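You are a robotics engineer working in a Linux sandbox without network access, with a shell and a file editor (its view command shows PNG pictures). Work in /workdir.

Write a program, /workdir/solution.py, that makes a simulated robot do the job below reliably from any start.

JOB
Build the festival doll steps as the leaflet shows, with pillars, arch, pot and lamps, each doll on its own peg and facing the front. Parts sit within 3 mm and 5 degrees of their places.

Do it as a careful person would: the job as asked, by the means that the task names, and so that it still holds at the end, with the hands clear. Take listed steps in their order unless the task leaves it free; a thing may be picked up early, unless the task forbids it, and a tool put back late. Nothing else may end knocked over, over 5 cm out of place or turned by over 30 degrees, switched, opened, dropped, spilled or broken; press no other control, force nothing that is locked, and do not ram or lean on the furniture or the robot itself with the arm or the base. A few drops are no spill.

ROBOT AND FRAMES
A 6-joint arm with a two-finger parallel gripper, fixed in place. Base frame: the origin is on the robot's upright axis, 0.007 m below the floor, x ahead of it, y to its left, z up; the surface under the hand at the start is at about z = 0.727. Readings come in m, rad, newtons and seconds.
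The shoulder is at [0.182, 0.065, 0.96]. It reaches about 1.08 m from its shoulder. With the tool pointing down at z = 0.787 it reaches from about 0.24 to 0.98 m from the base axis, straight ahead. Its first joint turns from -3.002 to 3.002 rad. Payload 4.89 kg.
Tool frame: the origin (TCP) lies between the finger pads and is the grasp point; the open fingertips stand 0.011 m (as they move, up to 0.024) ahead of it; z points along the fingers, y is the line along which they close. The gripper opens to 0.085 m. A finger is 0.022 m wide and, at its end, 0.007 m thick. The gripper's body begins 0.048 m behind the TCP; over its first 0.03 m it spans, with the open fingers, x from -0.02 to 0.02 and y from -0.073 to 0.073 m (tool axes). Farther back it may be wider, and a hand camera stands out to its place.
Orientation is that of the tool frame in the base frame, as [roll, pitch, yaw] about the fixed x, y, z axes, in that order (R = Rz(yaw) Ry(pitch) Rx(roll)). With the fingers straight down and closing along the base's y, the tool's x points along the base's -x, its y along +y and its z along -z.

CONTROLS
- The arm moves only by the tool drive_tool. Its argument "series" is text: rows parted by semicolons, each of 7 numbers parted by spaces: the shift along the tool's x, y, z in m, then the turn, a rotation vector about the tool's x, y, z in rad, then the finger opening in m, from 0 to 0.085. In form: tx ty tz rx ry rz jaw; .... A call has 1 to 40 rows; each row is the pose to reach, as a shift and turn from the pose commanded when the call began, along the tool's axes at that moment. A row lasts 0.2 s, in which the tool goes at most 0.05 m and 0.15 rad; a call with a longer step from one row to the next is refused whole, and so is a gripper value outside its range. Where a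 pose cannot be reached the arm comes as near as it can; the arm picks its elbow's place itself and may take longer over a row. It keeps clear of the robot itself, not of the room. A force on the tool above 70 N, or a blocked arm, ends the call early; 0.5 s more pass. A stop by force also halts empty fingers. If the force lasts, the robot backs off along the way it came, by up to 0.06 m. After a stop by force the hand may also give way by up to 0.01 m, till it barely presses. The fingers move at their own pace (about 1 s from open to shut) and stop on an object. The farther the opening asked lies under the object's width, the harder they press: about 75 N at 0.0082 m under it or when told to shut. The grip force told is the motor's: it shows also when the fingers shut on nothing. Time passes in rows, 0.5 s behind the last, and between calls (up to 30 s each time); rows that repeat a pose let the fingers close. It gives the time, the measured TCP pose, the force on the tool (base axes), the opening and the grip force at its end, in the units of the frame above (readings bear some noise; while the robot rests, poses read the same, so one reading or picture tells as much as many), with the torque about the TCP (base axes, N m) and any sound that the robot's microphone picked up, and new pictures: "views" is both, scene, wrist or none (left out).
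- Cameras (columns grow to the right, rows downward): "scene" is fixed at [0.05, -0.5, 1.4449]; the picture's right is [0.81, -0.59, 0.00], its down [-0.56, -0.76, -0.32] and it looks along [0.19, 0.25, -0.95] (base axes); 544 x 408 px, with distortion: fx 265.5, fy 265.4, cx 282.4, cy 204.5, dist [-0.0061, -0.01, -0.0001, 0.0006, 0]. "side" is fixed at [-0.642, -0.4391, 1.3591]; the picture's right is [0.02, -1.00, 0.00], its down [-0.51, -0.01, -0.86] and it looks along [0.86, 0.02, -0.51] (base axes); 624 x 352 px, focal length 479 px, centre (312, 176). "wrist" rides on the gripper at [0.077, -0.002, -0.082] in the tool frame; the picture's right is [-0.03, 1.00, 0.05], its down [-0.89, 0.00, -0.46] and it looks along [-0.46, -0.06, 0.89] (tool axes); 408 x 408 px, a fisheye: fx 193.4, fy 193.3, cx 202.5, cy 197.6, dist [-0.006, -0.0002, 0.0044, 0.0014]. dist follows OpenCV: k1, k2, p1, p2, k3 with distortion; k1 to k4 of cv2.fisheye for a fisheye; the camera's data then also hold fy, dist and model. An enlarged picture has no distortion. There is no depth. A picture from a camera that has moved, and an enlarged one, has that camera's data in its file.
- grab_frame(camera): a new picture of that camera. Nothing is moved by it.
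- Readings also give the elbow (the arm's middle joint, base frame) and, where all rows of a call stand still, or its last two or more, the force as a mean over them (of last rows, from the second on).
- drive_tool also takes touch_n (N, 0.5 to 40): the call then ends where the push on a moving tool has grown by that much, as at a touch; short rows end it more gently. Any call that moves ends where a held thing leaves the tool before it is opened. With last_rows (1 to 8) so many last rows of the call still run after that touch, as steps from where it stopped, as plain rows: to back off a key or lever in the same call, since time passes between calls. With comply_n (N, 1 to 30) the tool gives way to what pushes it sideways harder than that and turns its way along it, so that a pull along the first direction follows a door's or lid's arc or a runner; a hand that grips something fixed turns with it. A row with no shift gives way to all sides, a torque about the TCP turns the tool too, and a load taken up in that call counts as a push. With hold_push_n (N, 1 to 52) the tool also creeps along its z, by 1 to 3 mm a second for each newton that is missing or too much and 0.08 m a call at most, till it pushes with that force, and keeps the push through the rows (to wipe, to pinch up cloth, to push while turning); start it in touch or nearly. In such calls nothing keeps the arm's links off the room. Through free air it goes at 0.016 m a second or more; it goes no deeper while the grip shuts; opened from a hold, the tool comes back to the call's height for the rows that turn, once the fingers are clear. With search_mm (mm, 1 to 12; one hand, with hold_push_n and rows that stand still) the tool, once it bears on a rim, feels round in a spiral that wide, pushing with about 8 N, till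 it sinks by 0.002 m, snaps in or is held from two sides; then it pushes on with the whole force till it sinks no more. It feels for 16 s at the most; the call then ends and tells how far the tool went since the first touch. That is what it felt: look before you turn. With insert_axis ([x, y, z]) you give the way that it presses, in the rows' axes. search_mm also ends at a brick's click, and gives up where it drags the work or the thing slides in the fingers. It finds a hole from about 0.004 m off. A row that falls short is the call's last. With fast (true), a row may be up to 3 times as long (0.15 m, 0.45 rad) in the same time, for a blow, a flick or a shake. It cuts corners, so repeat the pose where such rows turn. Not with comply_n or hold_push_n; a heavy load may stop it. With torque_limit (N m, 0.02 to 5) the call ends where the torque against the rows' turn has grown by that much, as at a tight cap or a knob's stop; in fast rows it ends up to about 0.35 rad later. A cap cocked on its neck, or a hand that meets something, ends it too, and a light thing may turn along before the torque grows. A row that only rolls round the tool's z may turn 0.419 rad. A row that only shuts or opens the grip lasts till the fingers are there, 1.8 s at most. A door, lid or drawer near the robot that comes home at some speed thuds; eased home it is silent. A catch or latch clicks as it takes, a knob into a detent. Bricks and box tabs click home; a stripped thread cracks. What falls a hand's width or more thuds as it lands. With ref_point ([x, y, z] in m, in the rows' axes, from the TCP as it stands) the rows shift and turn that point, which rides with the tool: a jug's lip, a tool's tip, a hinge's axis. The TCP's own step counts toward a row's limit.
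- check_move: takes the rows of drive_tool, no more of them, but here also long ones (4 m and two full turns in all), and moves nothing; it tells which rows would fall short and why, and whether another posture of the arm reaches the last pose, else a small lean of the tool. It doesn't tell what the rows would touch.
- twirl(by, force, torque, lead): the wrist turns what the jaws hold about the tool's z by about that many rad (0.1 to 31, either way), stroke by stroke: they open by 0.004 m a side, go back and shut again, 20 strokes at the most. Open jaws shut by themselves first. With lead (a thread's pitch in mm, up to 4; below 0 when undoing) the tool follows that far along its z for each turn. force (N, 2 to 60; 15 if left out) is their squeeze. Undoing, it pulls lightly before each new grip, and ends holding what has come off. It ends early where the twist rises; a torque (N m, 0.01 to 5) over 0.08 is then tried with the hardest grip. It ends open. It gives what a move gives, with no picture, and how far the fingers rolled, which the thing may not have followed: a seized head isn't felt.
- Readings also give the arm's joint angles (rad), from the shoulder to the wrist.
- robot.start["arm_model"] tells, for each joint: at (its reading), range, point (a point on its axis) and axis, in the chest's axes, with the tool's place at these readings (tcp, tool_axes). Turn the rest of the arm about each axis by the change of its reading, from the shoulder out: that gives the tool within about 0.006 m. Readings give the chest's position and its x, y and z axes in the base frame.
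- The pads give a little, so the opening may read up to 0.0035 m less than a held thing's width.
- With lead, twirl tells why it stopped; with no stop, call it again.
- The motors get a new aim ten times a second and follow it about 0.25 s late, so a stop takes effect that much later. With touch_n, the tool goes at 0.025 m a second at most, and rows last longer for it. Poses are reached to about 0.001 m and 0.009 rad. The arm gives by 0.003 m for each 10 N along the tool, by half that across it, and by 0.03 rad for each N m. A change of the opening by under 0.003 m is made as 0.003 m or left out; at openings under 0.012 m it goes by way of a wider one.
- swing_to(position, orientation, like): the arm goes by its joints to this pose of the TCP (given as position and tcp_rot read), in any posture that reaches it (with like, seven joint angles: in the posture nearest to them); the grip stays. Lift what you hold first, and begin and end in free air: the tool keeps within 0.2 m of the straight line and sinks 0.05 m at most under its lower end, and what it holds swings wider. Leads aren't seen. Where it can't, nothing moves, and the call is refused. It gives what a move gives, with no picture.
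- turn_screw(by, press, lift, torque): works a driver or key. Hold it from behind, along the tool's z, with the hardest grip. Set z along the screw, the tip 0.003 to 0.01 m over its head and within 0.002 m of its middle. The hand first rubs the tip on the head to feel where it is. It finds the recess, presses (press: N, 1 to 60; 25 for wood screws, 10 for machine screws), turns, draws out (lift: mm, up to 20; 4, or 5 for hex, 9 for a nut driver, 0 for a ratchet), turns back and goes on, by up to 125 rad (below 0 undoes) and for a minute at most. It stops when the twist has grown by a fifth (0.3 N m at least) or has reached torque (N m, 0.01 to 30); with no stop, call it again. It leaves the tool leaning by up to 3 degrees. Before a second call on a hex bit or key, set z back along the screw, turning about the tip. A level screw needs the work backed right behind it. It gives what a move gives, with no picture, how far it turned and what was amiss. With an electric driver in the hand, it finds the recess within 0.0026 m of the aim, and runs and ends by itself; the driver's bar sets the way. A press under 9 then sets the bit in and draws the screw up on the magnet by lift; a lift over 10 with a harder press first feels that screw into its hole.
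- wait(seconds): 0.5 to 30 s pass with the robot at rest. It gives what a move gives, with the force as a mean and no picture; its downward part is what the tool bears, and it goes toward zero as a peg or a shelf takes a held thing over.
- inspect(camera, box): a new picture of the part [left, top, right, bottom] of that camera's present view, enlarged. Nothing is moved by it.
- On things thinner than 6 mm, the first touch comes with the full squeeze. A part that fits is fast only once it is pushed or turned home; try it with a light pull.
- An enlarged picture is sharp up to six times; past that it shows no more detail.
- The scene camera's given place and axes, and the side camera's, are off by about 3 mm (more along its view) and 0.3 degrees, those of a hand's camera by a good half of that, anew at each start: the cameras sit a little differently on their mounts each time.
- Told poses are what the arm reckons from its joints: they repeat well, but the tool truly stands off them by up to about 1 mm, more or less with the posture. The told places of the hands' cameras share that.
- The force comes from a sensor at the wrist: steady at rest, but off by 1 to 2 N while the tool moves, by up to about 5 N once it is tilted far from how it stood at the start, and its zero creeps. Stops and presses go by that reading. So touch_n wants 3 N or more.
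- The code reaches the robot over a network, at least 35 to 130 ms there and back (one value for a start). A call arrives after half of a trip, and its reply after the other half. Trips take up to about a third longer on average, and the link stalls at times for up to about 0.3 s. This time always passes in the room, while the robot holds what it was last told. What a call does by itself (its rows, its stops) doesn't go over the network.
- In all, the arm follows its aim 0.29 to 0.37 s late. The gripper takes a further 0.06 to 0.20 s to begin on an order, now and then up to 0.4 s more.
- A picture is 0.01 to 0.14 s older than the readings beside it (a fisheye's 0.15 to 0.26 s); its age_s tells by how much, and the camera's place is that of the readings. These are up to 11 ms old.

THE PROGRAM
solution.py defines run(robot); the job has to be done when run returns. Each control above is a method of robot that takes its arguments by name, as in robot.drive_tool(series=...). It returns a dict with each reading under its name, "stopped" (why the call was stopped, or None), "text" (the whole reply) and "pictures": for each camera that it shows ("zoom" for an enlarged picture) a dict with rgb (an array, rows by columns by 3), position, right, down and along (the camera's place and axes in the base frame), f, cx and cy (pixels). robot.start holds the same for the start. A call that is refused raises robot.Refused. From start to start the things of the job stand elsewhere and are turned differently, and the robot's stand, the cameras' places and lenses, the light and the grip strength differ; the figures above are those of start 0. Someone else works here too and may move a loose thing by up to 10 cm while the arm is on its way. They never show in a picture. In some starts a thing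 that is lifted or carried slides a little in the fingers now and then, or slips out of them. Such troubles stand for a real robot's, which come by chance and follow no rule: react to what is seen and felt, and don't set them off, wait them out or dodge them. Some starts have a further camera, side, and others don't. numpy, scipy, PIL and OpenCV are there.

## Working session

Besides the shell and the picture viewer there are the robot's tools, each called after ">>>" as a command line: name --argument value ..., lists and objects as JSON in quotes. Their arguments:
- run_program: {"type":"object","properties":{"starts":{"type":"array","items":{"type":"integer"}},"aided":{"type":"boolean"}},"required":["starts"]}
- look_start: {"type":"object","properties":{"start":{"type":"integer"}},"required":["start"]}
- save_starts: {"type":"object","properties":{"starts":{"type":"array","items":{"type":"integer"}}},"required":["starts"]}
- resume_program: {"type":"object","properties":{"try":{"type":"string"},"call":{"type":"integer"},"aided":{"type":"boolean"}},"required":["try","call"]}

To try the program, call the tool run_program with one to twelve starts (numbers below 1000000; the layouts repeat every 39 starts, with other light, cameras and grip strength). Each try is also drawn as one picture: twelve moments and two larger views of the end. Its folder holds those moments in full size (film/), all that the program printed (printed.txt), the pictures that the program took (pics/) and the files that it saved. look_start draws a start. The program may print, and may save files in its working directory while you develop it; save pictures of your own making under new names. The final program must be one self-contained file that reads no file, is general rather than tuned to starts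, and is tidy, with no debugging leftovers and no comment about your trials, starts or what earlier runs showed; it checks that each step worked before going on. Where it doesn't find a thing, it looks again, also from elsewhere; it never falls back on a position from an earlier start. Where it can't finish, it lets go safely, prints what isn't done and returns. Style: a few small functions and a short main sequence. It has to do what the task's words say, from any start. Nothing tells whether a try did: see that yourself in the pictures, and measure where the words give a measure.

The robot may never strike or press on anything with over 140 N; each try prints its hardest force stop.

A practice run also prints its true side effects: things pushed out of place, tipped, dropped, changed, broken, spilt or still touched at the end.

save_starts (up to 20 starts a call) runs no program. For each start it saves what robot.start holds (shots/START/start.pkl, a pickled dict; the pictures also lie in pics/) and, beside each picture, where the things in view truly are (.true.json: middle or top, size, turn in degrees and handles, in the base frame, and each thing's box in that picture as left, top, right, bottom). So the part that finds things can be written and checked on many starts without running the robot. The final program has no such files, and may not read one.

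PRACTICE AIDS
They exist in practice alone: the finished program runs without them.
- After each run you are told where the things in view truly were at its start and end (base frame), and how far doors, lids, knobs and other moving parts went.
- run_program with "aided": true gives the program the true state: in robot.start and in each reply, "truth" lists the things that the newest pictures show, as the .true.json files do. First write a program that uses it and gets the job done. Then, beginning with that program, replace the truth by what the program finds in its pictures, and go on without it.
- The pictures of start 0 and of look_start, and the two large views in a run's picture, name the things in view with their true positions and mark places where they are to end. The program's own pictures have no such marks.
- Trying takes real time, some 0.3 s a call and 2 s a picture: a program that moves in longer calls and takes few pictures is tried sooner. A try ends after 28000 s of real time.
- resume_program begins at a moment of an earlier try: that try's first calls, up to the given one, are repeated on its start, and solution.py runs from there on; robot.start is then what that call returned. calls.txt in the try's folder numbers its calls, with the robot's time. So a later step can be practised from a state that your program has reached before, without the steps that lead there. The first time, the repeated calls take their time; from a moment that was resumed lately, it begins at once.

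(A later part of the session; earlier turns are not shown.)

```bash
cd /workdir && cat src/a_geo.py src/b_shapes.py src/c_kit.py
```

```text
"""Builds the festival doll steps.

Every part has a model of its edges, which is fitted to pictures of the hand's camera: to find the part, to
see how it sits in the fingers, to see its seat, and to check it afterwards. Models are in mm, the rest in m.
"""
from contextlib import suppress
from copy import copy
from functools import cache, cached_property
from itertools import islice, product

import cv2
import numpy as np
from scipy import fft, ndimage
from scipy.optimize import linear_sum_assignment
from scipy.spatial.distance import cdist
from scipy.spatial.transform import Rotation

MM = 0.001
DEG = np.pi / 180
UP = np.array([0.0, 0.0, 1.0])
norm, inverse = np.linalg.norm, np.linalg.inv


class Trouble(Exception):
    """A step did not work."""


# ---------------------------------------------------------------- poses

def pose(at=(0, 0, 0), yaw=0.0, pitch=0.0, roll=0.0):
    T = np.eye(4)
    T[:3, :3], T[:3, 3] = Rotation.from_euler("xyz", [roll, pitch, yaw]).as_matrix(), at
    return T


def apply(T, points):
    return np.asarray(points) @ T[:3, :3].T + T[:3, 3]


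def moved(T, shift=(0, 0, 0), turn=(0, 0, 0)):
    """T shifted, and turned about its own origin, both in the outer axes."""
    out = T.copy()
    out[:3, :3] = Rotation.from_rotvec(turn).as_matrix() @ T[:3, :3]
    out[:3, 3] += shift
    return out


def turn_between(A, B):
    return Rotation.from_matrix(B[:3, :3] @ A[:3, :3].T).as_rotvec()


def heading(T):
    return np.arctan2(T[1, 0], T[0, 0])


def tilt(T):
    return np.arccos(np.clip(T[2, 2], -1, 1))


def wrap(angle):
    return (angle + np.pi) % (2 * np.pi) - np.pi


def toward(yaw):
    return np.stack([np.cos(yaw), np.sin(yaw), np.zeros_like(yaw, float)], -1)


def unit(v):
    return v / (norm(v, axis=-1, keepdims=True) + 1e-12)


# ---------------------------------------------------------------- shapes

SIGHTS = Rotation.create_group("I").apply(unit(np.array([[0.1, 0.2, 1]])))


def ray_box(box, points, eye):
    """The stretch of each line from a point (0) to the eye (1) that lies in the box."""
    ends = (box[:, None] - points) / (eye - points + 1e-9)
    return np.maximum(ends.min(0).max(1), 0), np.minimum(ends.max(0).min(1), 1)


def box_gap(box, points):
    return norm(np.maximum(np.maximum(box[0] - points, points - box[1]), 0), axis=-1)


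def block(x0, x1, y0, y1, z0, z1):
    return np.sort(np.array([[x0, y0, z0], [x1, y1, z1]], float), axis=0)


def box_skin(box, step=6.0):
    axes = [np.linspace(a, b, int((b - a) / step) + 2) for a, b in box.T]
    grid = np.stack(np.meshgrid(*axes), -1).reshape(-1, 3)
    return grid[np.isclose(grid[:, None], box).any((1, 2))]


class Lathe:
    """An upright turned piece; its profile is rows of (z, radius, colour of the band below)."""

    def __init__(self, rows, at=(0, 0, 0)):
        self.at = np.array(at, float)
        self.z, self.r = np.array([row[:2] for row in rows], float).T
        self.colours = np.array([row[2] for row in rows[1:]])
        self.slope = unit(np.stack([np.diff(self.z), np.diff(self.r)], 1))
        self.box = block(-self.r.max(), self.r.max(), -self.r.max(), self.r.max(), self.z[0], self.z[-1]) + self.at

    def levels(self, step):
        """Band number, z and radius at even steps along the profile."""
        run = np.r_[0, np.cumsum(np.hypot(np.diff(self.z), np.diff(self.r)))]
        at = np.arange(step / 2, run[-1], step)
        return np.searchsorted(run, at) - 1, np.interp(at, run, self.z), np.interp(at, run, self.r)

    def circles(self, z, r, step):
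        """Points round these circles: circle number, point, outward direction."""
        counts = np.maximum(2 * np.pi * r / step, 4).astype(int) // 2 * 2
        which = np.repeat(np.arange(len(r)), counts)
        out = toward(np.concatenate([(np.arange(n) + 0.5) * 2 * np.pi / n for n in counts]))
        return which, self.at + out * r[which, None] + UP * z[which, None], out

    def skin(self, step):
        band, z, r = self.levels(step)
        which, points, out = self.circles(z, r, step)
        band = band[which]
        return points, out * self.slope[band, :1] - UP * self.slope[band, 1:], self.colours[band]

    def edges(self, eye):
        """Rims, colour borders and the two flanks as seen from the eye: points and tangents."""
        below, above = np.vstack([[0, 1], self.slope]), np.vstack([self.slope, [0, -1]])
        marked = ((below * above).sum(1) < 0.6) | np.r_[False, self.colours[1:] != self.colours[:-1], False]
        which, rims, out = self.circles(self.z, self.r, 1.5)
        faces = [((out * s[which, :1] - UP * s[which, 1:]) * (eye - rims)).sum(1) > 0 for s in (below, above)]
        keep = ((faces[0] != faces[1]) | (marked[which] & faces[0])) & (self.r[which] > 0.5)
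        points, tangents = [rims[keep]], [np.cross(UP, out[keep])]
        band, z, r = self.levels(1.3)
        to_eye, (dz, dr) = eye - self.at, self.slope[band].T
        cos = (r + dr * (to_eye[2] - z) / (dz + 1e-9)) / (norm(to_eye[:2]) + 1e-9)
        ok = abs(cos) < 0.93
        for sign in (-1, 1):
            out = toward(np.arctan2(to_eye[1], to_eye[0]) + sign * np.arccos(cos[ok]))
            points.append(self.at + out * r[ok, None] + UP * z[ok, None])
            tangents.append(out * dr[ok, None] + UP * dz[ok, None])
        return np.vstack(points), np.vstack(tangents)

    def hides(self, points, eye):
        t0, t1 = ray_box(self.box, points, eye)
        hit = t0 < t1
        t = np.linspace(t0[hit], t1[hit], 24)[..., None]
        p = points[hit] * (1 - t) + eye * t - self.at
        inside = np.hypot(p[..., 0], p[..., 1]) < np.interp(p[..., 2], self.z, self.r) - 0.2
        hit[hit] = (inside & (p[..., 2] < self.z[-1] - 0.1)).any(0)
        return hit


class Shape:
    """A rigid thing: the lines that show on it, and the boxes and turned pieces that fill it."""

    def __init__(self, lines=(), boxes=(), lathes=(), colour=None):
        self.boxes, self.lathes, self.colour = list(boxes), list(lathes), colour
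        self.solids = self.boxes + [lathe.box for lathe in self.lathes]
        self.box = np.array([np.min(self.solids, (0, 1)), np.max(self.solids, (0, 1))])
        points, tangents = [np.empty((0, 3))], [np.empty((0, 3))]
        for line in lines:
            for a, b in zip(np.array(line[:-1], float), np.array(line[1:], float)):
                n = max(1, int(norm(b - a) / 2.5))
                points.append(a + np.outer((np.arange(n) + 0.5) / n, b - a))
                tangents.append(np.tile(unit(b - a), (n, 1)))
        self.drawn = np.vstack(points), np.vstack(tangents)

    @cached_property
    def cloud(self):
        return np.vstack([box_skin(b) for b in self.boxes] + [lathe.skin(3.5)[0] for lathe in self.lathes])

    @cached_property
    def corners(self):
        return np.vstack([box_skin(b, np.inf) for b in self.solids])

    @cached_property
    def skin(self):
        """Points on the surface, with their normals and colours."""
        if not self.boxes:
            return self.lathes[0].skin(3.0)
        points = np.vstack([box_skin(box, 9) for box in self.boxes])[::5]
        return points, unit((points - self.box.mean(0)) / np.ptp(self.box, axis=0) ** 2), np.full(len(points), self.colour)

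    @cached_property
    def aspects(self):
        """For each of SIGHTS, the two ends of some short bits of the edges that show from there."""
        bits = []
        for sight in SIGHTS:
            points, tangents = self.edges(self.box.mean(0) + 400 * sight)
            k = np.linspace(0, len(points) - 1, 40).astype(int)
            bits.append(np.vstack([points[k], points[k] + tangents[k]]))
        return np.array(bits)

    def gap(self, points):
        """How near the points come, counted up to 30 mm."""
        near = points[box_gap(self.box, points) < 30]
        return min(box_gap(box, near).min(initial=30) for box in self.solids)

    def hides(self, points, eye):
        hidden = np.zeros(len(points), bool)
        if np.less(*ray_box(self.box, points, eye)).any():
            for box in self.boxes:
                hidden |= np.less(*ray_box(box + [[0.05], [-0.05]], points, eye))
            for lathe in self.lathes:
                hidden |= lathe.hides(points, eye)
        return hidden

    def edges(self, eye):
        points, tangents = map(np.vstack, zip(self.drawn, *(lathe.edges(eye) for lathe in self.lathes)))
        seen = ~self.hides(points, eye)
        return points[seen], tangents[seen]


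def ring(x, y, z, r, n=20):
    return (x, y, z) + r / np.cos(np.pi / n) * toward(np.linspace(0, 2 * np.pi, n + 1))


def frame(x, y, z, half_x, half_y):
    return [(x + i * half_x, y + j * half_y, z) for i, j in ((1, 1), (1, -1), (-1, -1), (-1, 1), (1, 1))]


def faces(outline, half):
    """An outline in x and z, drawn on both faces of a plate."""
    return [[(x, y, z) for x, z in outline] for y in (-half, half)]


def plate(outline, half):
    return faces(outline + outline[:1], half) + [[(x, -half, z), (x, half, z)] for x, z in outline]


def bar(half_x, half_y, height):
    return plate([(-half_x, 0), (half_x, 0), (half_x, height), (-half_x, height)], half_y)


def peg(x, y, z, height, r):
    return Lathe([(0, r, ""), (height - 2, r, "wood"), (height, r - 1.2, "wood"), (height + 0.01, 0, "wood")], (x, y, z))


# ---------------------------------------------------------------- the kit and the hand (x is a part's front)

PLINTH_TOP, SLOT_DEPTH, SLOT_X, SPAN, LAMP_X, LAMP_Y = 18, 12, -17.5, 95, 82, 60
STEPS = ((50, 42), (0, 82), (-50, 122))
TREAD_TOP, DOLL_PITCH, PILLAR_TOP = 10, 55, 88


class Doll(Shape):
    def __init__(self, dress, band, radius, neck, hat=None, height=None):
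        self.head = neck + 8.5
        rows = [(0, radius, ""), (1.5, radius, dress), (4.5, radius, band), (11, radius, dress),
                (0.625 * neck, 10, dress), (neck - 5, 11, dress), (neck, 4.8, dress)]
        for angle in np.arange(-45, 31 if hat else 91, 15):
            r = 9.4 if angle < -30 else 9.7
            rows.append((self.head + r * np.sin(angle * DEG), r * np.cos(angle * DEG), "head"))
        if hat:
            rows += [(self.head + 8, 9, "head"), (height, 2, hat), (height + 0.01, 0, hat)]
        super().__init__(lathes=[Lathe(rows)], colour=dress)


def make_kit():
    stairs = [(-75, 0), (75, 0)] + [(x + dx, z) for x, z in STEPS for dx in (25, -25)]
    crest = [(80 * np.cos(a), 12 + 34 * np.sin(a)) for a in np.linspace(0, np.pi, 15)]
    trim = faces([(-108, 2.5), (108, 2.5), (108, 7.5), (-108, 7.5), (-108, 2.5)], 24)
    return {
        "plinth": Shape(bar(107.5, 120, PLINTH_TOP) + [frame(SLOT_X, y, PLINTH_TOP, 75.5, 5.5) for y in (-SPAN, SPAN)],
                        [block(-107.5, 107.5, -120, 120, 0, PLINTH_TOP)],
                        [peg(LAMP_X, y, PLINTH_TOP, 8, 3.3) for y in (-LAMP_Y, LAMP_Y)], "wood"),
        "side": Shape(plate(stairs, 5), [block(-75, x + 25, -5, 5, 0, z) for x, z in STEPS],
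                      [peg(x, 0, z, height, 3) for (x, z), height in zip(STEPS, (9, 9, 28))], "ivory"),
        "tread": Shape(bar(110, 24, TREAD_TOP) + trim + [ring(x, 0, TREAD_TOP, 3.8) for x in (-SPAN, SPAN)],
                       [block(-110, 110, -24, 24, 0, TREAD_TOP)],
                       [peg(k * DOLL_PITCH, 0, TREAD_TOP, 8, 3.3) for k in (-1, 0, 1)], "scarlet"),
        "arch": Shape(bar(108, 9, 12) + faces(crest, 6) + [ring(x, 0, 12, 3.8) for x in (-SPAN, SPAN)],
                      [block(-108, 108, -9, 9, 0, 12)] + [block(-x, x, -6, 6, 0, z) for x, z in crest[1:7]],
                      colour="green"),
        "pillar": Shape(lathes=[Lathe([(z, r, "gold") for z, r in (
            (0, 11), (12.3, 11), (20, 8), (40.8, 8), (45.7, 10), (50.6, 8), (76, 8), (82, 11), (PILLAR_TOP, 11),
            (PILLAR_TOP + 0.01, 3), (95, 3), (97, 1.8), (97.01, 0))])], colour="gold"),
        "lamp": Shape(lathes=[Lathe([(z, r, "brass") for z, r in (
            (0, 12), (9, 12), (13, 6), (24, 6), (29, 12), (32, 12), (32.01, 2.5), (37.4, 3.9), (46, 0))])], colour="brass"),
        "pot": Shape(lathes=[Lathe([
            (0, 10.7, ""), (11.2, 16, "mirror"), (21.1, 16, "mirror"), (29.4, 7.8, "silver"), (34.5, 11.6, "mirror"),
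            (34.6, 7.6, "silver"), (43, 16.5, "leaf"), (43.1, 9.8, "leaf"), (46.3, 9.4, "bud"), (54, 6.9, "bud"),
            (61, 0, "bud")])], colour="leaf"),
        "red": Doll("red", "gold", 13, 39, "gold", 67.5),
        "green": Doll("green", "gold", 14, 37, "gold", 62.5),
        "blue": Doll("blue", "white", 13, 37, "white", 59.5),
        "yellow": Doll("yellow", "red", 13, 37, "red", 59.5),
        "pink": Doll("pink", "gold", 14, 39),
        "orange": Doll("orange", "green", 14, 37),
        "white": Doll("white", "red", 15, 31),
        "purple": Doll("purple", "gold", 15, 31),
    }


KIT = make_kit()
COUNTS = {"side": 2, "tread": 3, "pillar": 2, "lamp": 2}
RACK = Shape(boxes=[block(-85, 85, a, b, 0, 12) for a, b in ((-44, -33), (-19, 19), (33, 44))])
LEAFLET_ROOM = Shape(boxes=[block(-250, 450, -1, 0, 0, 320)])


def fingertips(opening):
    """How far the fingertips stand ahead of the TCP at an opening, both in mm."""
    return np.sqrt(57 ** 2 - (opening / 2 - 6) ** 2) - 32.7


@cache
def hand_shape(opening, camera=False):
    half, tip = opening / 2, fingertips(opening)
    boxes = [block(-20, 20, -42, 42, -48, -100), block(-38, 38, -38, 38, -100, -210),
             block(-55, -30, -20, 20, -84, -124)]
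    if camera:
        boxes += [block(56, 104, -22, 22, -76, -125), block(30, 90, -20, 20, -100, -150)]
    for s in (-1, 1):
        boxes += [block(-11, 11, s * half, s * (half + 7), tip, tip - 38),
                  block(-8, 8, s * half, s * (half + 14), tip - 6, tip - 38),
                  block(-14, 14, s * half, s * (half + 15), tip - 36, tip - 44),
                  block(-14, 14, s * half, s * (half + 34), tip - 43, tip - 58),
                  block(-19, 19, s * min(half, 12), s * (half + 42), tip - 58, -55),
                  block(-20, 20, 0, s * 71, -52, -90)]
    return Shape(boxes=boxes)
```

```bash
cd /workdir && cat src/d_see.py src/f_arm.py
```

```text
# ---------------------------------------------------------------- fitting models to pictures

class Body:
    """A shape at a pose; size is the metres that one of the shape's units measures."""

    def __init__(self, shape, T=None, size=MM):
        self.shape, self.T, self.size = shape, T, size

    def outer(self, points):
        return apply(self.T, np.asarray(points) * self.size)

    def inner(self, points):
        return apply(inverse(self.T), points) / self.size

    def hides(self, points, eye):
        return self.shape.hides(self.inner(points), self.inner(eye))


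class View:
    """An enlarged (pinhole) picture; lens holds the corrections to the camera's told place, axes and focus."""

    def __init__(self, picture, lens=None, hand=None):
        self.rgb = cv2.GaussianBlur(picture["rgb"].astype(np.float32), (0, 0), 0.7)
        self.told = np.eye(4)
        axes = np.stack([picture[k] for k in ("right", "down", "along")], 1)
        self.told[:3, :3], self.told[:3, 3] = Rotation.from_matrix(axes).as_matrix(), picture["position"]
        self.told_f, self.centre, self.hand = picture["f"], np.array([picture["cx"], picture["cy"]]) - 0.5, hand
        self.correct(np.zeros(7) if lens is None else lens)

    def correct(self, lens):
        self.T = self.told @ moved(np.eye(4), lens[:3], lens[3:6])
        self.f, self.eye = self.told_f * (1 + lens[6]), self.T[:3, 3]

    def project(self, points):
        c = (points - self.eye) @ self.T[:3, :3]
        return self.centre + self.f * c[..., :2] / np.maximum(c[..., 2:], 1e-3)

    def shows(self, points, others=()):
        uv = self.project(points)
        seen = ((uv > 3) & (uv < np.array(self.rgb.shape[1::-1]) - 4)).all(-1)
        for body in [*others, self.hand]:
            if body is not None and seen.any():
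                seen[seen] = ~body.hides(points[seen], self.eye)
        return seen


def sample(image, uv):
    """The image's values at an array of pixel positions."""
    flat = np.asarray(uv, np.float32).reshape(-1, 2)
    rows = np.pad(flat, ((0, 1024 - len(flat) % 1024), (0, 0))).reshape(-1, 1024, 2)
    out = cv2.remap(image, rows, None, cv2.INTER_LINEAR, borderMode=cv2.BORDER_REPLICATE)
    return out.reshape(-1, *image.shape[2:])[:len(flat)].reshape(*np.shape(uv)[:-1], *image.shape[2:])


def edges_across(view, uv, normal, reach):
    """For each point, the places along its normal (in pixels) where the colour jumps, and how plainly."""
    steps = np.arange(-reach - 2, reach + 3)
    line = uv[:, None] + steps[:, None] * normal[:, None]
    along = normal[:, None, ::-1] * [1, -1]
    colour = sum(sample(view.rgb, line + k * along) for k in (-1.5, 0, 1.5)) / 3
    jump = norm(colour[:, 2:] - colour[:, :-2], axis=-1)
    a, b, c = jump[:, :-2], jump[:, 1:-1], jump[:, 2:]
    peak = (b > a) & (b >= c)
    contrast = b / (colour[:, 2:-2].max(-1) + 40)
    places = steps[2:-2] + peak * 0.5 * (c - a) / np.maximum(2 * b - a - c, 1e-6)
    return places, peak * contrast ** 2 / (contrast ** 2 + 0.08 ** 2)


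class Traces:
    """A body's visible edges in one view, with the picture's edges beside them (in m)."""

    def __init__(self, body, view, others, reach):
        points, tangents = body.shape.edges(body.inner(view.eye))
        seen = view.shows(body.outer(points), others)
        self.view, self.points = view, points[seen]
        there = body.outer(self.points)
        self.uv = view.project(there)
        self.normal = unit(view.project(body.outer(self.points + tangents[seen])) - self.uv)[:, ::-1] * [1, -1]
        self.pixel = ((there - view.eye) @ view.T[:3, 2]) ** 2 / norm(there - view.eye, axis=1) / view.f
        if len(there):
            pixels = int(np.clip(reach / np.median(self.pixel), 3, 60))
            places, self.plain = edges_across(view, self.uv, self.normal, pixels)
            self.places = places * self.pixel[:, None]

    def shifts(self, body):
        return ((self.view.project(body.outer(self.points)) - self.uv) * self.normal).sum(1) * self.pixel

    def pull(self, shifts, slack):
        """Where the nearby edges draw each point, and how surely (0 to 1)."""
        slack = np.maximum(slack, 0.6 * self.pixel)[:, None]
        w = self.plain * np.exp(-0.5 * ((self.places - shifts[:, None]) / slack) ** 2)
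        total = w.sum(1) + 1e-12
        return (w * self.places).sum(1) / total, 1.25 * total / (total + 0.25)


def agreement(body, view, others):
    """The share of the body's edges that the view shows, in which edges of a rare direction count more."""
    traces = Traces(body, view, others, MM)
    if len(traces.points) < 25:
        return 0.0
    weights = (1 + ((traces.normal @ traces.normal.T) ** 8).sum(1)) ** -0.5
    return np.average(traces.pull(np.zeros(len(weights)), 0.25 * MM)[1], weights=weights)


def leeway(across, up, tip, turn):
    """A spread for fit, from mm and degrees."""
    return [across * MM, across * MM, up * MM, tip * DEG, tip * DEG, turn * DEG]


def fit(body, views, spread, reach=4 * MM, others=(), lens=None):
    """Lays the body's edges on those in the views and returns the share of them that are there.

    spread tells how far each figure may be off: x, y, z and three turns in the body's axes, then, when
    the camera is being calibrated, the body's size and the seven figures of the lens.
    """
    spread = np.array(spread, float)
    spread[5] *= bool(body.shape.boxes)
    T, size, first_lens = body.T, body.size, np.copy(lens)
    free = np.eye(len(spread))[spread > 0] * spread

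    def take(x):
        d = x @ free
        body.T = T @ moved(np.eye(4), d[:3], d[3:6])
        if lens is not None:
            body.size, lens[:] = size * (1 + d[6]), first_lens + d[7:]
            for view in views:
                view.correct(lens)

    x, sure = np.zeros(len(free)), [0.0]
    for wide, narrow in ((reach / 2, reach / 6), (reach / 5, 0.3 * MM), (0.4 * MM, 0.25 * MM)):
        traces = [t for t in (Traces(body, view, others, 2.5 * wide) for view in views) if len(t.points)]
        if sum(len(t.points) for t in traces) < 25:
            return 0.0
        slopes = []
        for step in np.eye(len(x)) * 0.01:
            take(x + step)
            slopes.append([t.shifts(body) / 0.01 for t in traces])
        slopes = [np.stack(s, 1) for s in zip(*slopes)]
        J, dx = np.vstack(slopes), np.zeros(len(x))
        for slack in np.geomspace(wide, narrow, 10):
            goal, sure = map(np.concatenate, zip(*(t.pull(s @ dx, slack) for t, s in zip(traces, slopes))))
            JW = J.T * sure / (2.5 * slack) ** 2
            dx = np.linalg.solve(JW @ J + np.eye(len(x)), JW @ goal - x)
        x = x + dx
        take(x)
    return float(np.mean(sure))


# ---------------------------------------------------------------- the arm

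OPEN, FIRST_AXIS, LINK_RADII = 0.085, np.array([0.06, 0, 0.96]), (0.06, 0.06, 0.065, 0.075, 0.09)


def hand_pose(at, yaw, lean=0.0):
    """The tool pointing down, with its camera on the side of yaw and leaning that way."""
    return pose(at, yaw, lean, np.pi)


def wrist(T):
    """For a tool pose: the angles of the first and last joint, and the middles of the wrist's links."""
    last = T[:3, 3] - 0.242 * T[:3, 2]
    x, y, _ = last - FIRST_AXIS
    swing = np.arctan2(y, x) - np.arcsin(min(0.134 / np.hypot(x, y), 1))
    across = toward(swing + np.pi / 2)
    back = unit(np.cross(across, T[:3, 2]))
    roll = np.arctan2(np.cross(back, T[:3, 0]) @ T[:3, 2], back @ T[:3, 0])
    links = np.array([(0, 0), (0.06, 0), (0.12, 0), (0.1, -0.07), (0.1, -0.14)]) @ [back, across]
    return swing, roll, last + links


def elbow(T):
    """Where the upper arm ends at a tool pose, as seen from above."""
    swing, _, links = wrist(T)
    out, high = (links[-1] - FIRST_AXIS) @ np.transpose([toward(swing), UP])
    far = np.hypot(out, high)
    rise = np.arctan2(high, out) + np.arccos(min((0.425 ** 2 - 0.392 ** 2 + far ** 2) / (0.85 * far), 1))
    return FIRST_AXIS + 0.425 * np.cos(rise) * toward(swing) + 0.134 * toward(swing + np.pi / 2)


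def reachable(T):
    """Whether the pose points downward, is within the joints' ranges and keeps the forearm off the robot's mast."""
    if tilt(T) < 110 * DEG:
        return False
    swing, roll, links = wrist(T)
    return swing > -1.84 and abs(roll) < 2.98 and 0.22 < norm((links[0] - FIRST_AXIS)[:2]) < 0.86


def way(A, B, step):
    """Poses on the straight way from A to B, turning the way round that the last joint allows."""
    (swing_a, roll_a, _), (swing_b, roll_b, _) = wrist(A), wrist(B)
    by_joints = (swing_b - swing_a) - (roll_b - roll_a)
    yaw = UP * (by_joints + wrap(heading(B) - heading(A) - by_joints))
    shift, lean = B[:3, 3] - A[:3, 3], turn_between(A, moved(B, turn=-yaw))
    n = int(max(norm(shift) / step, (norm(yaw) + norm(lean)) / 0.14)) + 1
    return [moved(moved(A, shift * t, lean * t), turn=yaw * t) for t in np.arange(1, n + 1) / n]


def in_steps(change, step):
    return np.fix(change / step + 0.42 * np.sign(change)) * step


class Arm:
    def __init__(self, robot):
        self.robot, self.jaw, self.lens = robot, OPEN, np.zeros(7)
        self.read(robot.start)
        self.fisheye = View(robot.start["pictures"]["wrist"])
        self.mount = inverse(self.T) @ self.fisheye.T

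    def read(self, reply):
        self.T, self.width = pose(reply["position"], *reply["tcp_rot"][::-1]), reply["width"]
        self.force = np.array(reply["ft_force"])
        return reply.get("stopped")

    def series(self, origin, poses):
        rows, turn = [], np.zeros(3)
        for step in inverse(origin) @ poses:
            short = turn_between(np.eye(4), step)
            turn = min(short, short - 2 * np.pi * unit(short), key=lambda t: norm(t - turn))
            rows.append(" ".join(f"{value:.6f}" for value in (*step[:3, 3], *turn, self.jaw)))
        return "; ".join(rows)

    def rows(self, goals, step=0.048):
        return [T for A, B in zip((self.T, *goals), goals) for T in way(A, B, step)]

    def can_go(self, *goals):
        poses = self.rows(goals)
        series = self.series(self.T, poses[::-(len(poses) // 40 + 1)][::-1])
        return "would fall short" not in self.robot.check_move(series=series)

    def drive(self, poses, **options):
        """Runs through the poses; returns why the arm stopped short, if it did."""
        origin = self.T
        while poses:
            turns = np.cumsum([norm(turn_between(A, B)) for A, B in zip([origin, *poses], poses[:40])])
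            n = int((turns < 3).sum())
            stopped = self.read(self.robot.drive_tool(series=self.series(origin, poses[:n]), **options))
            if stopped and "left the tool" in stopped:
                raise Trouble("the part slipped out of the fingers")
            if stopped:
                return stopped
            origin, poses = poses[n - 1], poses[n:]
        return None

    def go(self, *goals, step=0.048):
        """Goes straight from goal to goal through free air."""
        stopped = self.drive(self.rows(goals, step) + [goals[-1]] * 2)
        if stopped:
            raise Trouble(f"the arm stopped: {stopped}")
        if norm(self.force) > 15:
            raise Trouble("the hand met something")
        if norm((goals[-1] - self.T)[:3, 3]) > 0.01 or norm(turn_between(self.T, goals[-1])) > 0.05:
            raise Trouble("the arm fell short of its goal")

    def settle(self, goal, point=(0, 0, 0)):
        """Brings a point of the tool as near to where it is at the goal as the arm's steps (1 mm, 0.5 degrees) allow."""
        for _ in range(3):
            turned = moved(self.T, turn=in_steps(turn_between(self.T, goal), 0.5 * DEG))
            aim = moved(turned, in_steps(apply(goal, point) - apply(turned, point), MM))
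            if not np.allclose(aim, self.T):
                self.go(aim, step=0.01)

    def feel(self, *goals, force=6, step=4 * MM):
        """Goes slowly from goal to goal, or until the tool meets that force."""
        return self.drive(self.rows(goals, step), touch_n=force)

    def press(self, depth):
        """Goes down until the held part bears, giving way to the chamfers that it meets."""
        floor = self.T[2, 3] - depth
        self.feel(moved(self.T, -(depth + 4 * MM) * UP), force=4, step=MM)
        for _ in range(3):
            z = self.T[2, 3]
            if z > floor + MM:
                self.drive(way(self.T, moved(self.T, (floor - 4 * MM - z) * UP), 0.5 * MM), touch_n=15, comply_n=1)
            if self.T[2, 3] > z - 0.7 * MM:
                return

    def grip(self, opening):
        self.jaw = opening
        self.drive([self.T] * 3)

    def squeezes(self):
        return self.width > self.jaw + 2.5 * MM

    def look(self, points):
        """An enlarged picture of the hand's camera that takes in these points."""
        c = apply(inverse(self.T @ self.mount), points)
        flat = np.clip(c[:, :2] / np.maximum(c[:, 2:], 0.01), -1, 1)
        half = np.clip(0.55 * np.ptp(flat, axis=0).max(), 0.17, 0.85)
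        ends = np.clip((flat.min(0) + flat.max(0)) / 2, half - 1, 1 - half) + [[-half], [half]]
        box = self.fisheye.centre + self.fisheye.f * np.arctan(norm(ends, axis=1))[:, None] * unit(ends)
        reply = self.robot.inspect(camera="wrist", box=box.round().astype(int).ravel().tolist())
        return View(reply["pictures"]["zoom"], self.lens, Body(hand_shape(round(self.width / MM)), self.T))

    def viewpoint(self, target, distance, yaw, slant, lean=0.0):
        """The tool pose from which the camera sees the target from the side of yaw, at a slant from above."""
        T = hand_pose(target + distance * (np.sin(slant) * toward(yaw) + np.cos(slant) * UP), yaw, lean)
        return moved(T, -T[:3, :3] @ self.mount[:3, 3])
```

```bash
cd /workdir && cat dev/hook.py; ls runs/035_start163; grep -n -i -E "side|plinth|INJECT" runs/035_start163/log.txt | cut -c1-200 | head -60
```

```text
# ======== development logging
import pickle as _pk, time as _tm, sys as _sys, traceback as _tb
_log=open('log.txt','w',buffering=1); _S=dict(clock=0,calls=0,views=0,b=None); _t0=_tm.time(); _rec=open('rec.pkl','wb')
def L(*a): print('%d/%.0f'%(_S['calls'],_S['clock']),*a,file=_log)
def _f(v,k=1): return '['+' '.join('%.*f'%(k,x) for x in np.ravel(v))+']'
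def _d(A,B):
    D=inverse(A)@B; return _f(D[:3,3]/MM)+_f(turn_between(np.eye(4),D)/DEG)
_vi=View.__init__
def _nvi(s,p,lens=None,hand=None):
    _vi(s,p,lens,hand); s.n=_S['views']=_S['views']+1
    if hand is not None:
        b=_S['b']; q={k:v for k,v in p.items() if k!='rgb'}; q['png']=cv2.imencode('.png',p['rgb'])[1]
        _pk.dump(dict(n=s.n,p=q,lens=lens.copy(),T=hand.T,w=b.arm.width,call=_S['calls'],truth=_S.get('truth'),by=_sys._getframe(2).f_code.co_name+'<'+_sys._getframe(3).f_code.co_name,mat=b.mat,rack=b.rack.T,size=b.plinth.size,
            hold=b.hold,held=b.parts.index(b.held) if b.held else None,parts=[(x.name,x.T,bool(x.seat)) for x in b.parts]),_rec); _rec.flush()
View.__init__=_nvi
_fit=fit
def fit(body,views,spread,*a,**k):
    T=body.T; q=_fit(body,views,spread,*a,**k); by=_sys._getframe(1).f_code.co_name
    if by=='measure_hold': _S['q'].append((q,body.T))
    elif by not in('match','missing','take_stock','find_facing') or (by=='missing' and q<0.45): L('  fit',by,getattr(body,'name','?'),[v.n for v in views][-3:],'q%.2f'%q,_d(T,body.T))
    return q
_ff=find_facing
def find_facing(doll,views,others):
    T=doll.T; q=_ff(doll,views,others); L('  facing',doll.name,'q%.2f'%q,'d%.1f'%(heading(inverse(T)@doll.T)/DEG),'yaw %.1f'%(wrap(heading(doll.T)+np.pi/2)/DEG)); return q
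_feel=Arm.feel
def _nfeel(s,*a,**k):
    T=s.T; F=s.force; goal=a[-1]; r=_feel(s,*a,**k); _S['first']=s.T; by=_sys._getframe(1).f_code.co_name
    if r and by!='press': L('  feel',by,'%.1f'%((goal-T)[2,3]/MM),'went',_f((s.T-T)[:3,3]/MM),'F',_f(s.force-F))
    return r
Arm.feel=_nfeel
_press=Arm.press
def _npress(s,d):
    T=s.T; F=s.force; _press(s,d); seat=_sys._getframe(1).f_locals.get('seat'); b=_S['b']
    if seat: L('  insert from',_d(seat.pose(),T@b.hold),'first %.1f'%((inverse(seat.pose())@_S['first']@b.hold)[2,3]/MM),'to',_f((inverse(seat.pose())@s.T@b.hold)[:3,3]/MM),'F',_f(s.force-F))
    else: L('  press %.1f'%(d/MM),'went',_f((s.T-T)[:3,3]/MM))
Arm.press=_npress
_holds=Seat.holds
def _nholds(s,p,*a):
    r=_holds(s,p,*a)
    if norm((s.pose()-p.T)[:3,3])<0.03: L('SEATED' if r else 'NOT SEATED',p.name,_f((inverse(s.pose())@p.T)[:3,3]/MM),'tilt %.1f'%(tilt(p.T)/DEG),'turn %.1f'%(heading(inverse(s.pose())@p.T)/DEG))
    return r
Seat.holds=_nholds
_pick=pick
def pick(b,p,G,w):
    L('PICK',p.name,_sys._getframe(1).f_code.co_name,'yaw %.0f lean %.0f'%(heading(G)/DEG,-np.arcsin(G[2,0])/DEG),_f(G[:3,3]/MM,0),'room %.1f'%(b.room(p.T@G,w+JAW_PLAY,b.cloud(p))/MM))
    _pick(b,p,G,w); L('  width %.1f'%(b.arm.width/p.size))
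_mh=measure_hold
def measure_hold(b,*a):
    H=b.hold; _S['q']=[]; v=_mh(b,*a); Q=[q for q,T in _S['q'][::2]]
    L('  hold',b.held.name,[v.n],'q0 %.2f qz %.2f qf %.2f'%(Q[0],max(Q[1:7]),max(Q[7:])),'final q%.2f'%[q for q,T in _S['q'] if T is b.held.T][-1],_f((b.hold-H)[:3,3]/MM),_f(turn_between(H,b.hold)/DEG)); return v
_id=Bench.identify
def _nid(s,G,V,sp):
    lost=s.lost(); _id(s,G,V,sp)
    if _sys._getframe(1).f_code.co_name=='search': L('SEARCH',[v.n for v in V][:1],*[p.name+('?' if p.T is None else '%s tilt %.0f m%.2f'%(_f(p.outer(p.shape.box.mean(0)),3),tilt(p.T)/DEG,s.match(p,V,sp))) for p in lost])
Bench.identify=_nid
_bi=Bench.__init__
def _nbi(s,r): _S['b']=s; _bi(s,r)
Bench.__init__=_nbi
def _ti(s,m): Exception.__init__(s,m); L('TROUBLE',m,'<'.join(f.name for f in _tb.extract_stack()[-2:-7:-1]))
Trouble.__init__=_ti
class _Rob:
    def __init__(s,r): s._r=r; s.start=r.start; s.Refused=r.Refused
    def __getattr__(s,n):
        def call(**k):
            o=getattr(s._r,n)(**k); _S['calls']+=1; _S['clock']=o.get('clock',_S['clock']); _S['truth']=o.get('truth')
            odd={a:b for a,b in o.items() if b and isinstance(b,str) and a!='text' and 'hardest' not in a and 'so far' not in a and n!='inspect'}
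            if odd and not(k.get('touch_n') and 'as much as was asked' in odd.get('stopped','') and len(odd)<3): L('  !',n,str(odd)[:230])
            return o
        return call
_run=run
def run(robot):
    _run(_Rob(robot)); print('real %.0f s, cpu %.0f s, %d views'%(_tm.time()-_t0,_tm.process_time(),_S['views']))
calls.txt
film
film.png
log.txt
pics
printed.txt
rec.pkl
solution.py
1:37/41   fit <genexpr> plinth [12, 13, 14] q0.46 [0.6 1.4 4.4][0.0 0.0 -0.3]
2:37/41   fit <genexpr> plinth [12, 13, 14] q0.46 [-0.9 3.3 3.9][0.0 0.0 -0.3]
3:37/41   fit <genexpr> plinth [12, 13, 14] q0.70 [0.7 -0.2 4.7][0.0 0.0 -0.3]
4:37/41   fit <genexpr> plinth [12, 13, 14] q0.48 [6.2 0.9 4.9][0.0 0.0 2.6]
5:37/41   fit <genexpr> plinth [12, 13, 14] q0.48 [-0.6 -1.4 4.3][0.0 0.0 -0.3]
6:37/41   fit <genexpr> plinth [12, 13, 14] q0.44 [0.9 -3.4 4.0][0.0 0.0 -0.4]
7:37/41   fit <genexpr> plinth [12, 13, 14] q0.61 [-0.7 0.2 4.7][0.0 0.0 -0.3]
8:37/41   fit <genexpr> plinth [12, 13, 14] q0.51 [-6.4 -0.9 4.9][0.0 0.0 2.6]
9:56/73   fit calibrate plinth [18, 19, 20] q0.85 [1.2 0.3 -0.0][0.0 0.0 0.0]
10:56/73   fit calibrate plinth [18, 19, 20] q0.85 [0.0 0.0 -0.0][0.0 0.0 0.0]
11:56/73 INJECT shift (0.05, 0.03, 15)
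12:59/106   fit examine side [21] q0.88 [-0.1 0.0 0.2][-0.1 -0.3 -0.2]
13:62/110   fit examine side [21, 22] q0.89 [-0.1 0.1 0.5][0.3 0.4 0.0]
14:64/110 PICK side bring yaw 90 lean -0 [-46 0 105] room 27.8
15:68/118   fit pick side [23] q0.72 [0.3 0.0 0.0][0.0 0.0 0.1]
17:76/136   hold side [24] q0 0.83 qz 0.77 qf 0.90 final q0.90 [-1.2 0.4 0.9] [0.1 -0.2 -0.2]
18:76/136   fit insert plinth [24] q0.18 [0.4 0.4 0.0][0.0 0.0 0.1]
19:76/136 TROUBLE the seat of the side is not where it was insert<bring<put<put<build
20:81/147   hold side [25] q0 0.88 qz 0.87 qf 0.88 final q0.88 [0.4 0.3 0.0] [-0.1 0.1 0.0]
22:97/174   fit follow_plinth plinth [26, 27, 28] q0.19 [-0.2 -2.6 0.0][0.0 0.0 -0.0]
23:97/174   fit follow_plinth plinth [26, 27, 28] q0.44 [3.1 0.2 0.0][0.0 0.0 0.6]
24:97/174   fit follow_plinth plinth [26, 27, 28] q0.39 [4.4 -1.3 0.0][0.0 0.0 0.7]
25:97/174   fit follow_plinth plinth [26, 27, 28] q0.88 [-0.6 1.0 0.0][0.0 0.0 0.7]
26:100/178   fit examine side [29] q0.89 [-0.1 0.0 0.1][-0.4 -0.0 0.1]
27:103/181   fit examine side [29, 30] q0.87 [-0.1 0.2 0.3][0.2 0.0 -0.1]
28:105/181 PICK side bring yaw 90 lean -0 [-46 0 105] room 28.6
29:108/186   fit pick side [31] q0.76 [0.2 -0.2 0.0][-0.0 -0.0 0.1]
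31:117/206   hold side [32] q0 0.89 qz 0.83 qf 0.89 final q0.89 [-0.3 0.1 -0.0] [0.1 0.2 0.1]
32:117/206   fit insert plinth [32] q0.88 [0.3 0.1 0.0][0.0 0.0 0.1]
34:122/220   hold side [33] q0 0.83 qz 0.84 qf 0.83 final q0.83 [-0.2 -0.5 -0.0] [-0.0 -0.0 -0.1]
35:127/227   fit examine side [34] q0.89 [-0.0 -0.1 -0.5][-0.1 -0.1 -0.1]
36:130/230   fit examine side [34, 35] q0.86 [-0.1 0.3 0.7][-0.3 0.2 0.1]
37:130/230 SEATED side [-0.4 -0.1 0.3] tilt 0.2 turn 0.2
38:130/230 INJECT shift (0.004, -0.003, 1.5)
39:133/233   fit examine side [36] q0.82 [0.3 0.1 -1.0][-0.2 0.0 -0.1]
40:136/236   fit examine side [36, 37] q0.80 [-0.0 0.2 0.4][0.2 -0.0 0.0]
41:138/236 PICK side bring yaw 90 lean -0 [-46 0 105] room 19.2
42:141/242   fit pick side [38] q0.80 [0.1 -0.5 -0.0][0.0 -0.0 0.1]
44:150/261   hold side [39] q0 0.84 qz 0.75 qf 0.84 final q0.84 [-0.8 0.2 0.0] [0.2 0.1 -0.0]
45:150/261   fit insert plinth [39] q0.31 [-1.7 0.4 0.0][0.0 0.0 0.1]
47:157/277   hold side [40] q0 0.82 qz 0.82 qf 0.82 final q0.82 [0.2 -0.1 -0.0] [-0.1 0.1 0.1]
48:159/281   hold side [41] q0 0.82 qz 0.84 qf 0.84 final q0.82 [-0.3 0.3 0.0] [-0.0 -0.1 -0.2]
49:159/281   fit insert plinth [41] q0.34 [-0.2 1.0 0.0][0.0 0.0 -0.1]
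51:165/296   hold side [42] q0 0.83 qz 0.83 qf 0.84 final q0.83 [0.2 -0.1 -0.0] [-0.0 0.3 0.2]
52:167/299   hold side [43] q0 0.81 qz 0.81 qf 0.83 final q0.81 [-0.0 0.1 0.0] [0.1 -0.2 -0.2]
53:167/299   fit insert plinth [43] q0.87 [-2.2 1.4 0.0][0.0 0.0 -1.5]
55:172/312   hold side [44] q0 0.84 qz 0.84 qf 0.84 final q0.84 [0.3 0.0 -0.0] [-0.0 -0.1 0.1]
56:177/320   fit examine side [45] q0.90 [-0.4 0.2 -0.6][-0.1 0.3 0.2]
57:180/323   fit examine side [45, 46] q0.87 [-0.1 -0.2 0.6][-0.4 0.1 0.1]
58:180/323 SEATED side [0.3 0.3 -0.2] tilt 0.1 turn 0.0
59:180/323 INJECT shift (-0.02, 0.015, -6)
66:200/359   fit insert side [50] q0.26 [-0.2 0.5 -0.0][-0.0 0.0 0.0]
67:200/359   fit insert side [50] q0.00 [0.0 0.0 0.0][-0.0 -0.0 0.0]
71:220/392   fit follow_plinth plinth [52, 53, 54] q0.23 [-5.2 -3.1 0.0][0.0 0.0 -1.9]
72:220/392   fit follow_plinth plinth [52, 53, 54] q0.37 [-0.3 -0.8 0.0][0.0 0.0 0.7]
73:220/392   fit follow_plinth plinth [52, 53, 54] q0.42 [-0.6 0.7 0.0][0.0 0.0 0.8]
74:220/392   fit follow_plinth plinth [52, 53, 54] q0.79 [-0.8 -2.8 0.0][0.0 0.0 0.7]
81:239/426   fit insert side [58] q0.32 [-0.3 0.5 0.0][0.0 -0.0 -0.0]
82:239/426   fit insert side [58] q0.00 [0.0 -0.0 0.0][0.0 -0.0 -0.0]
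86:248/447   fit insert side [60] q0.39 [0.8 0.2 0.0][-0.0 0.0 -0.0]
```

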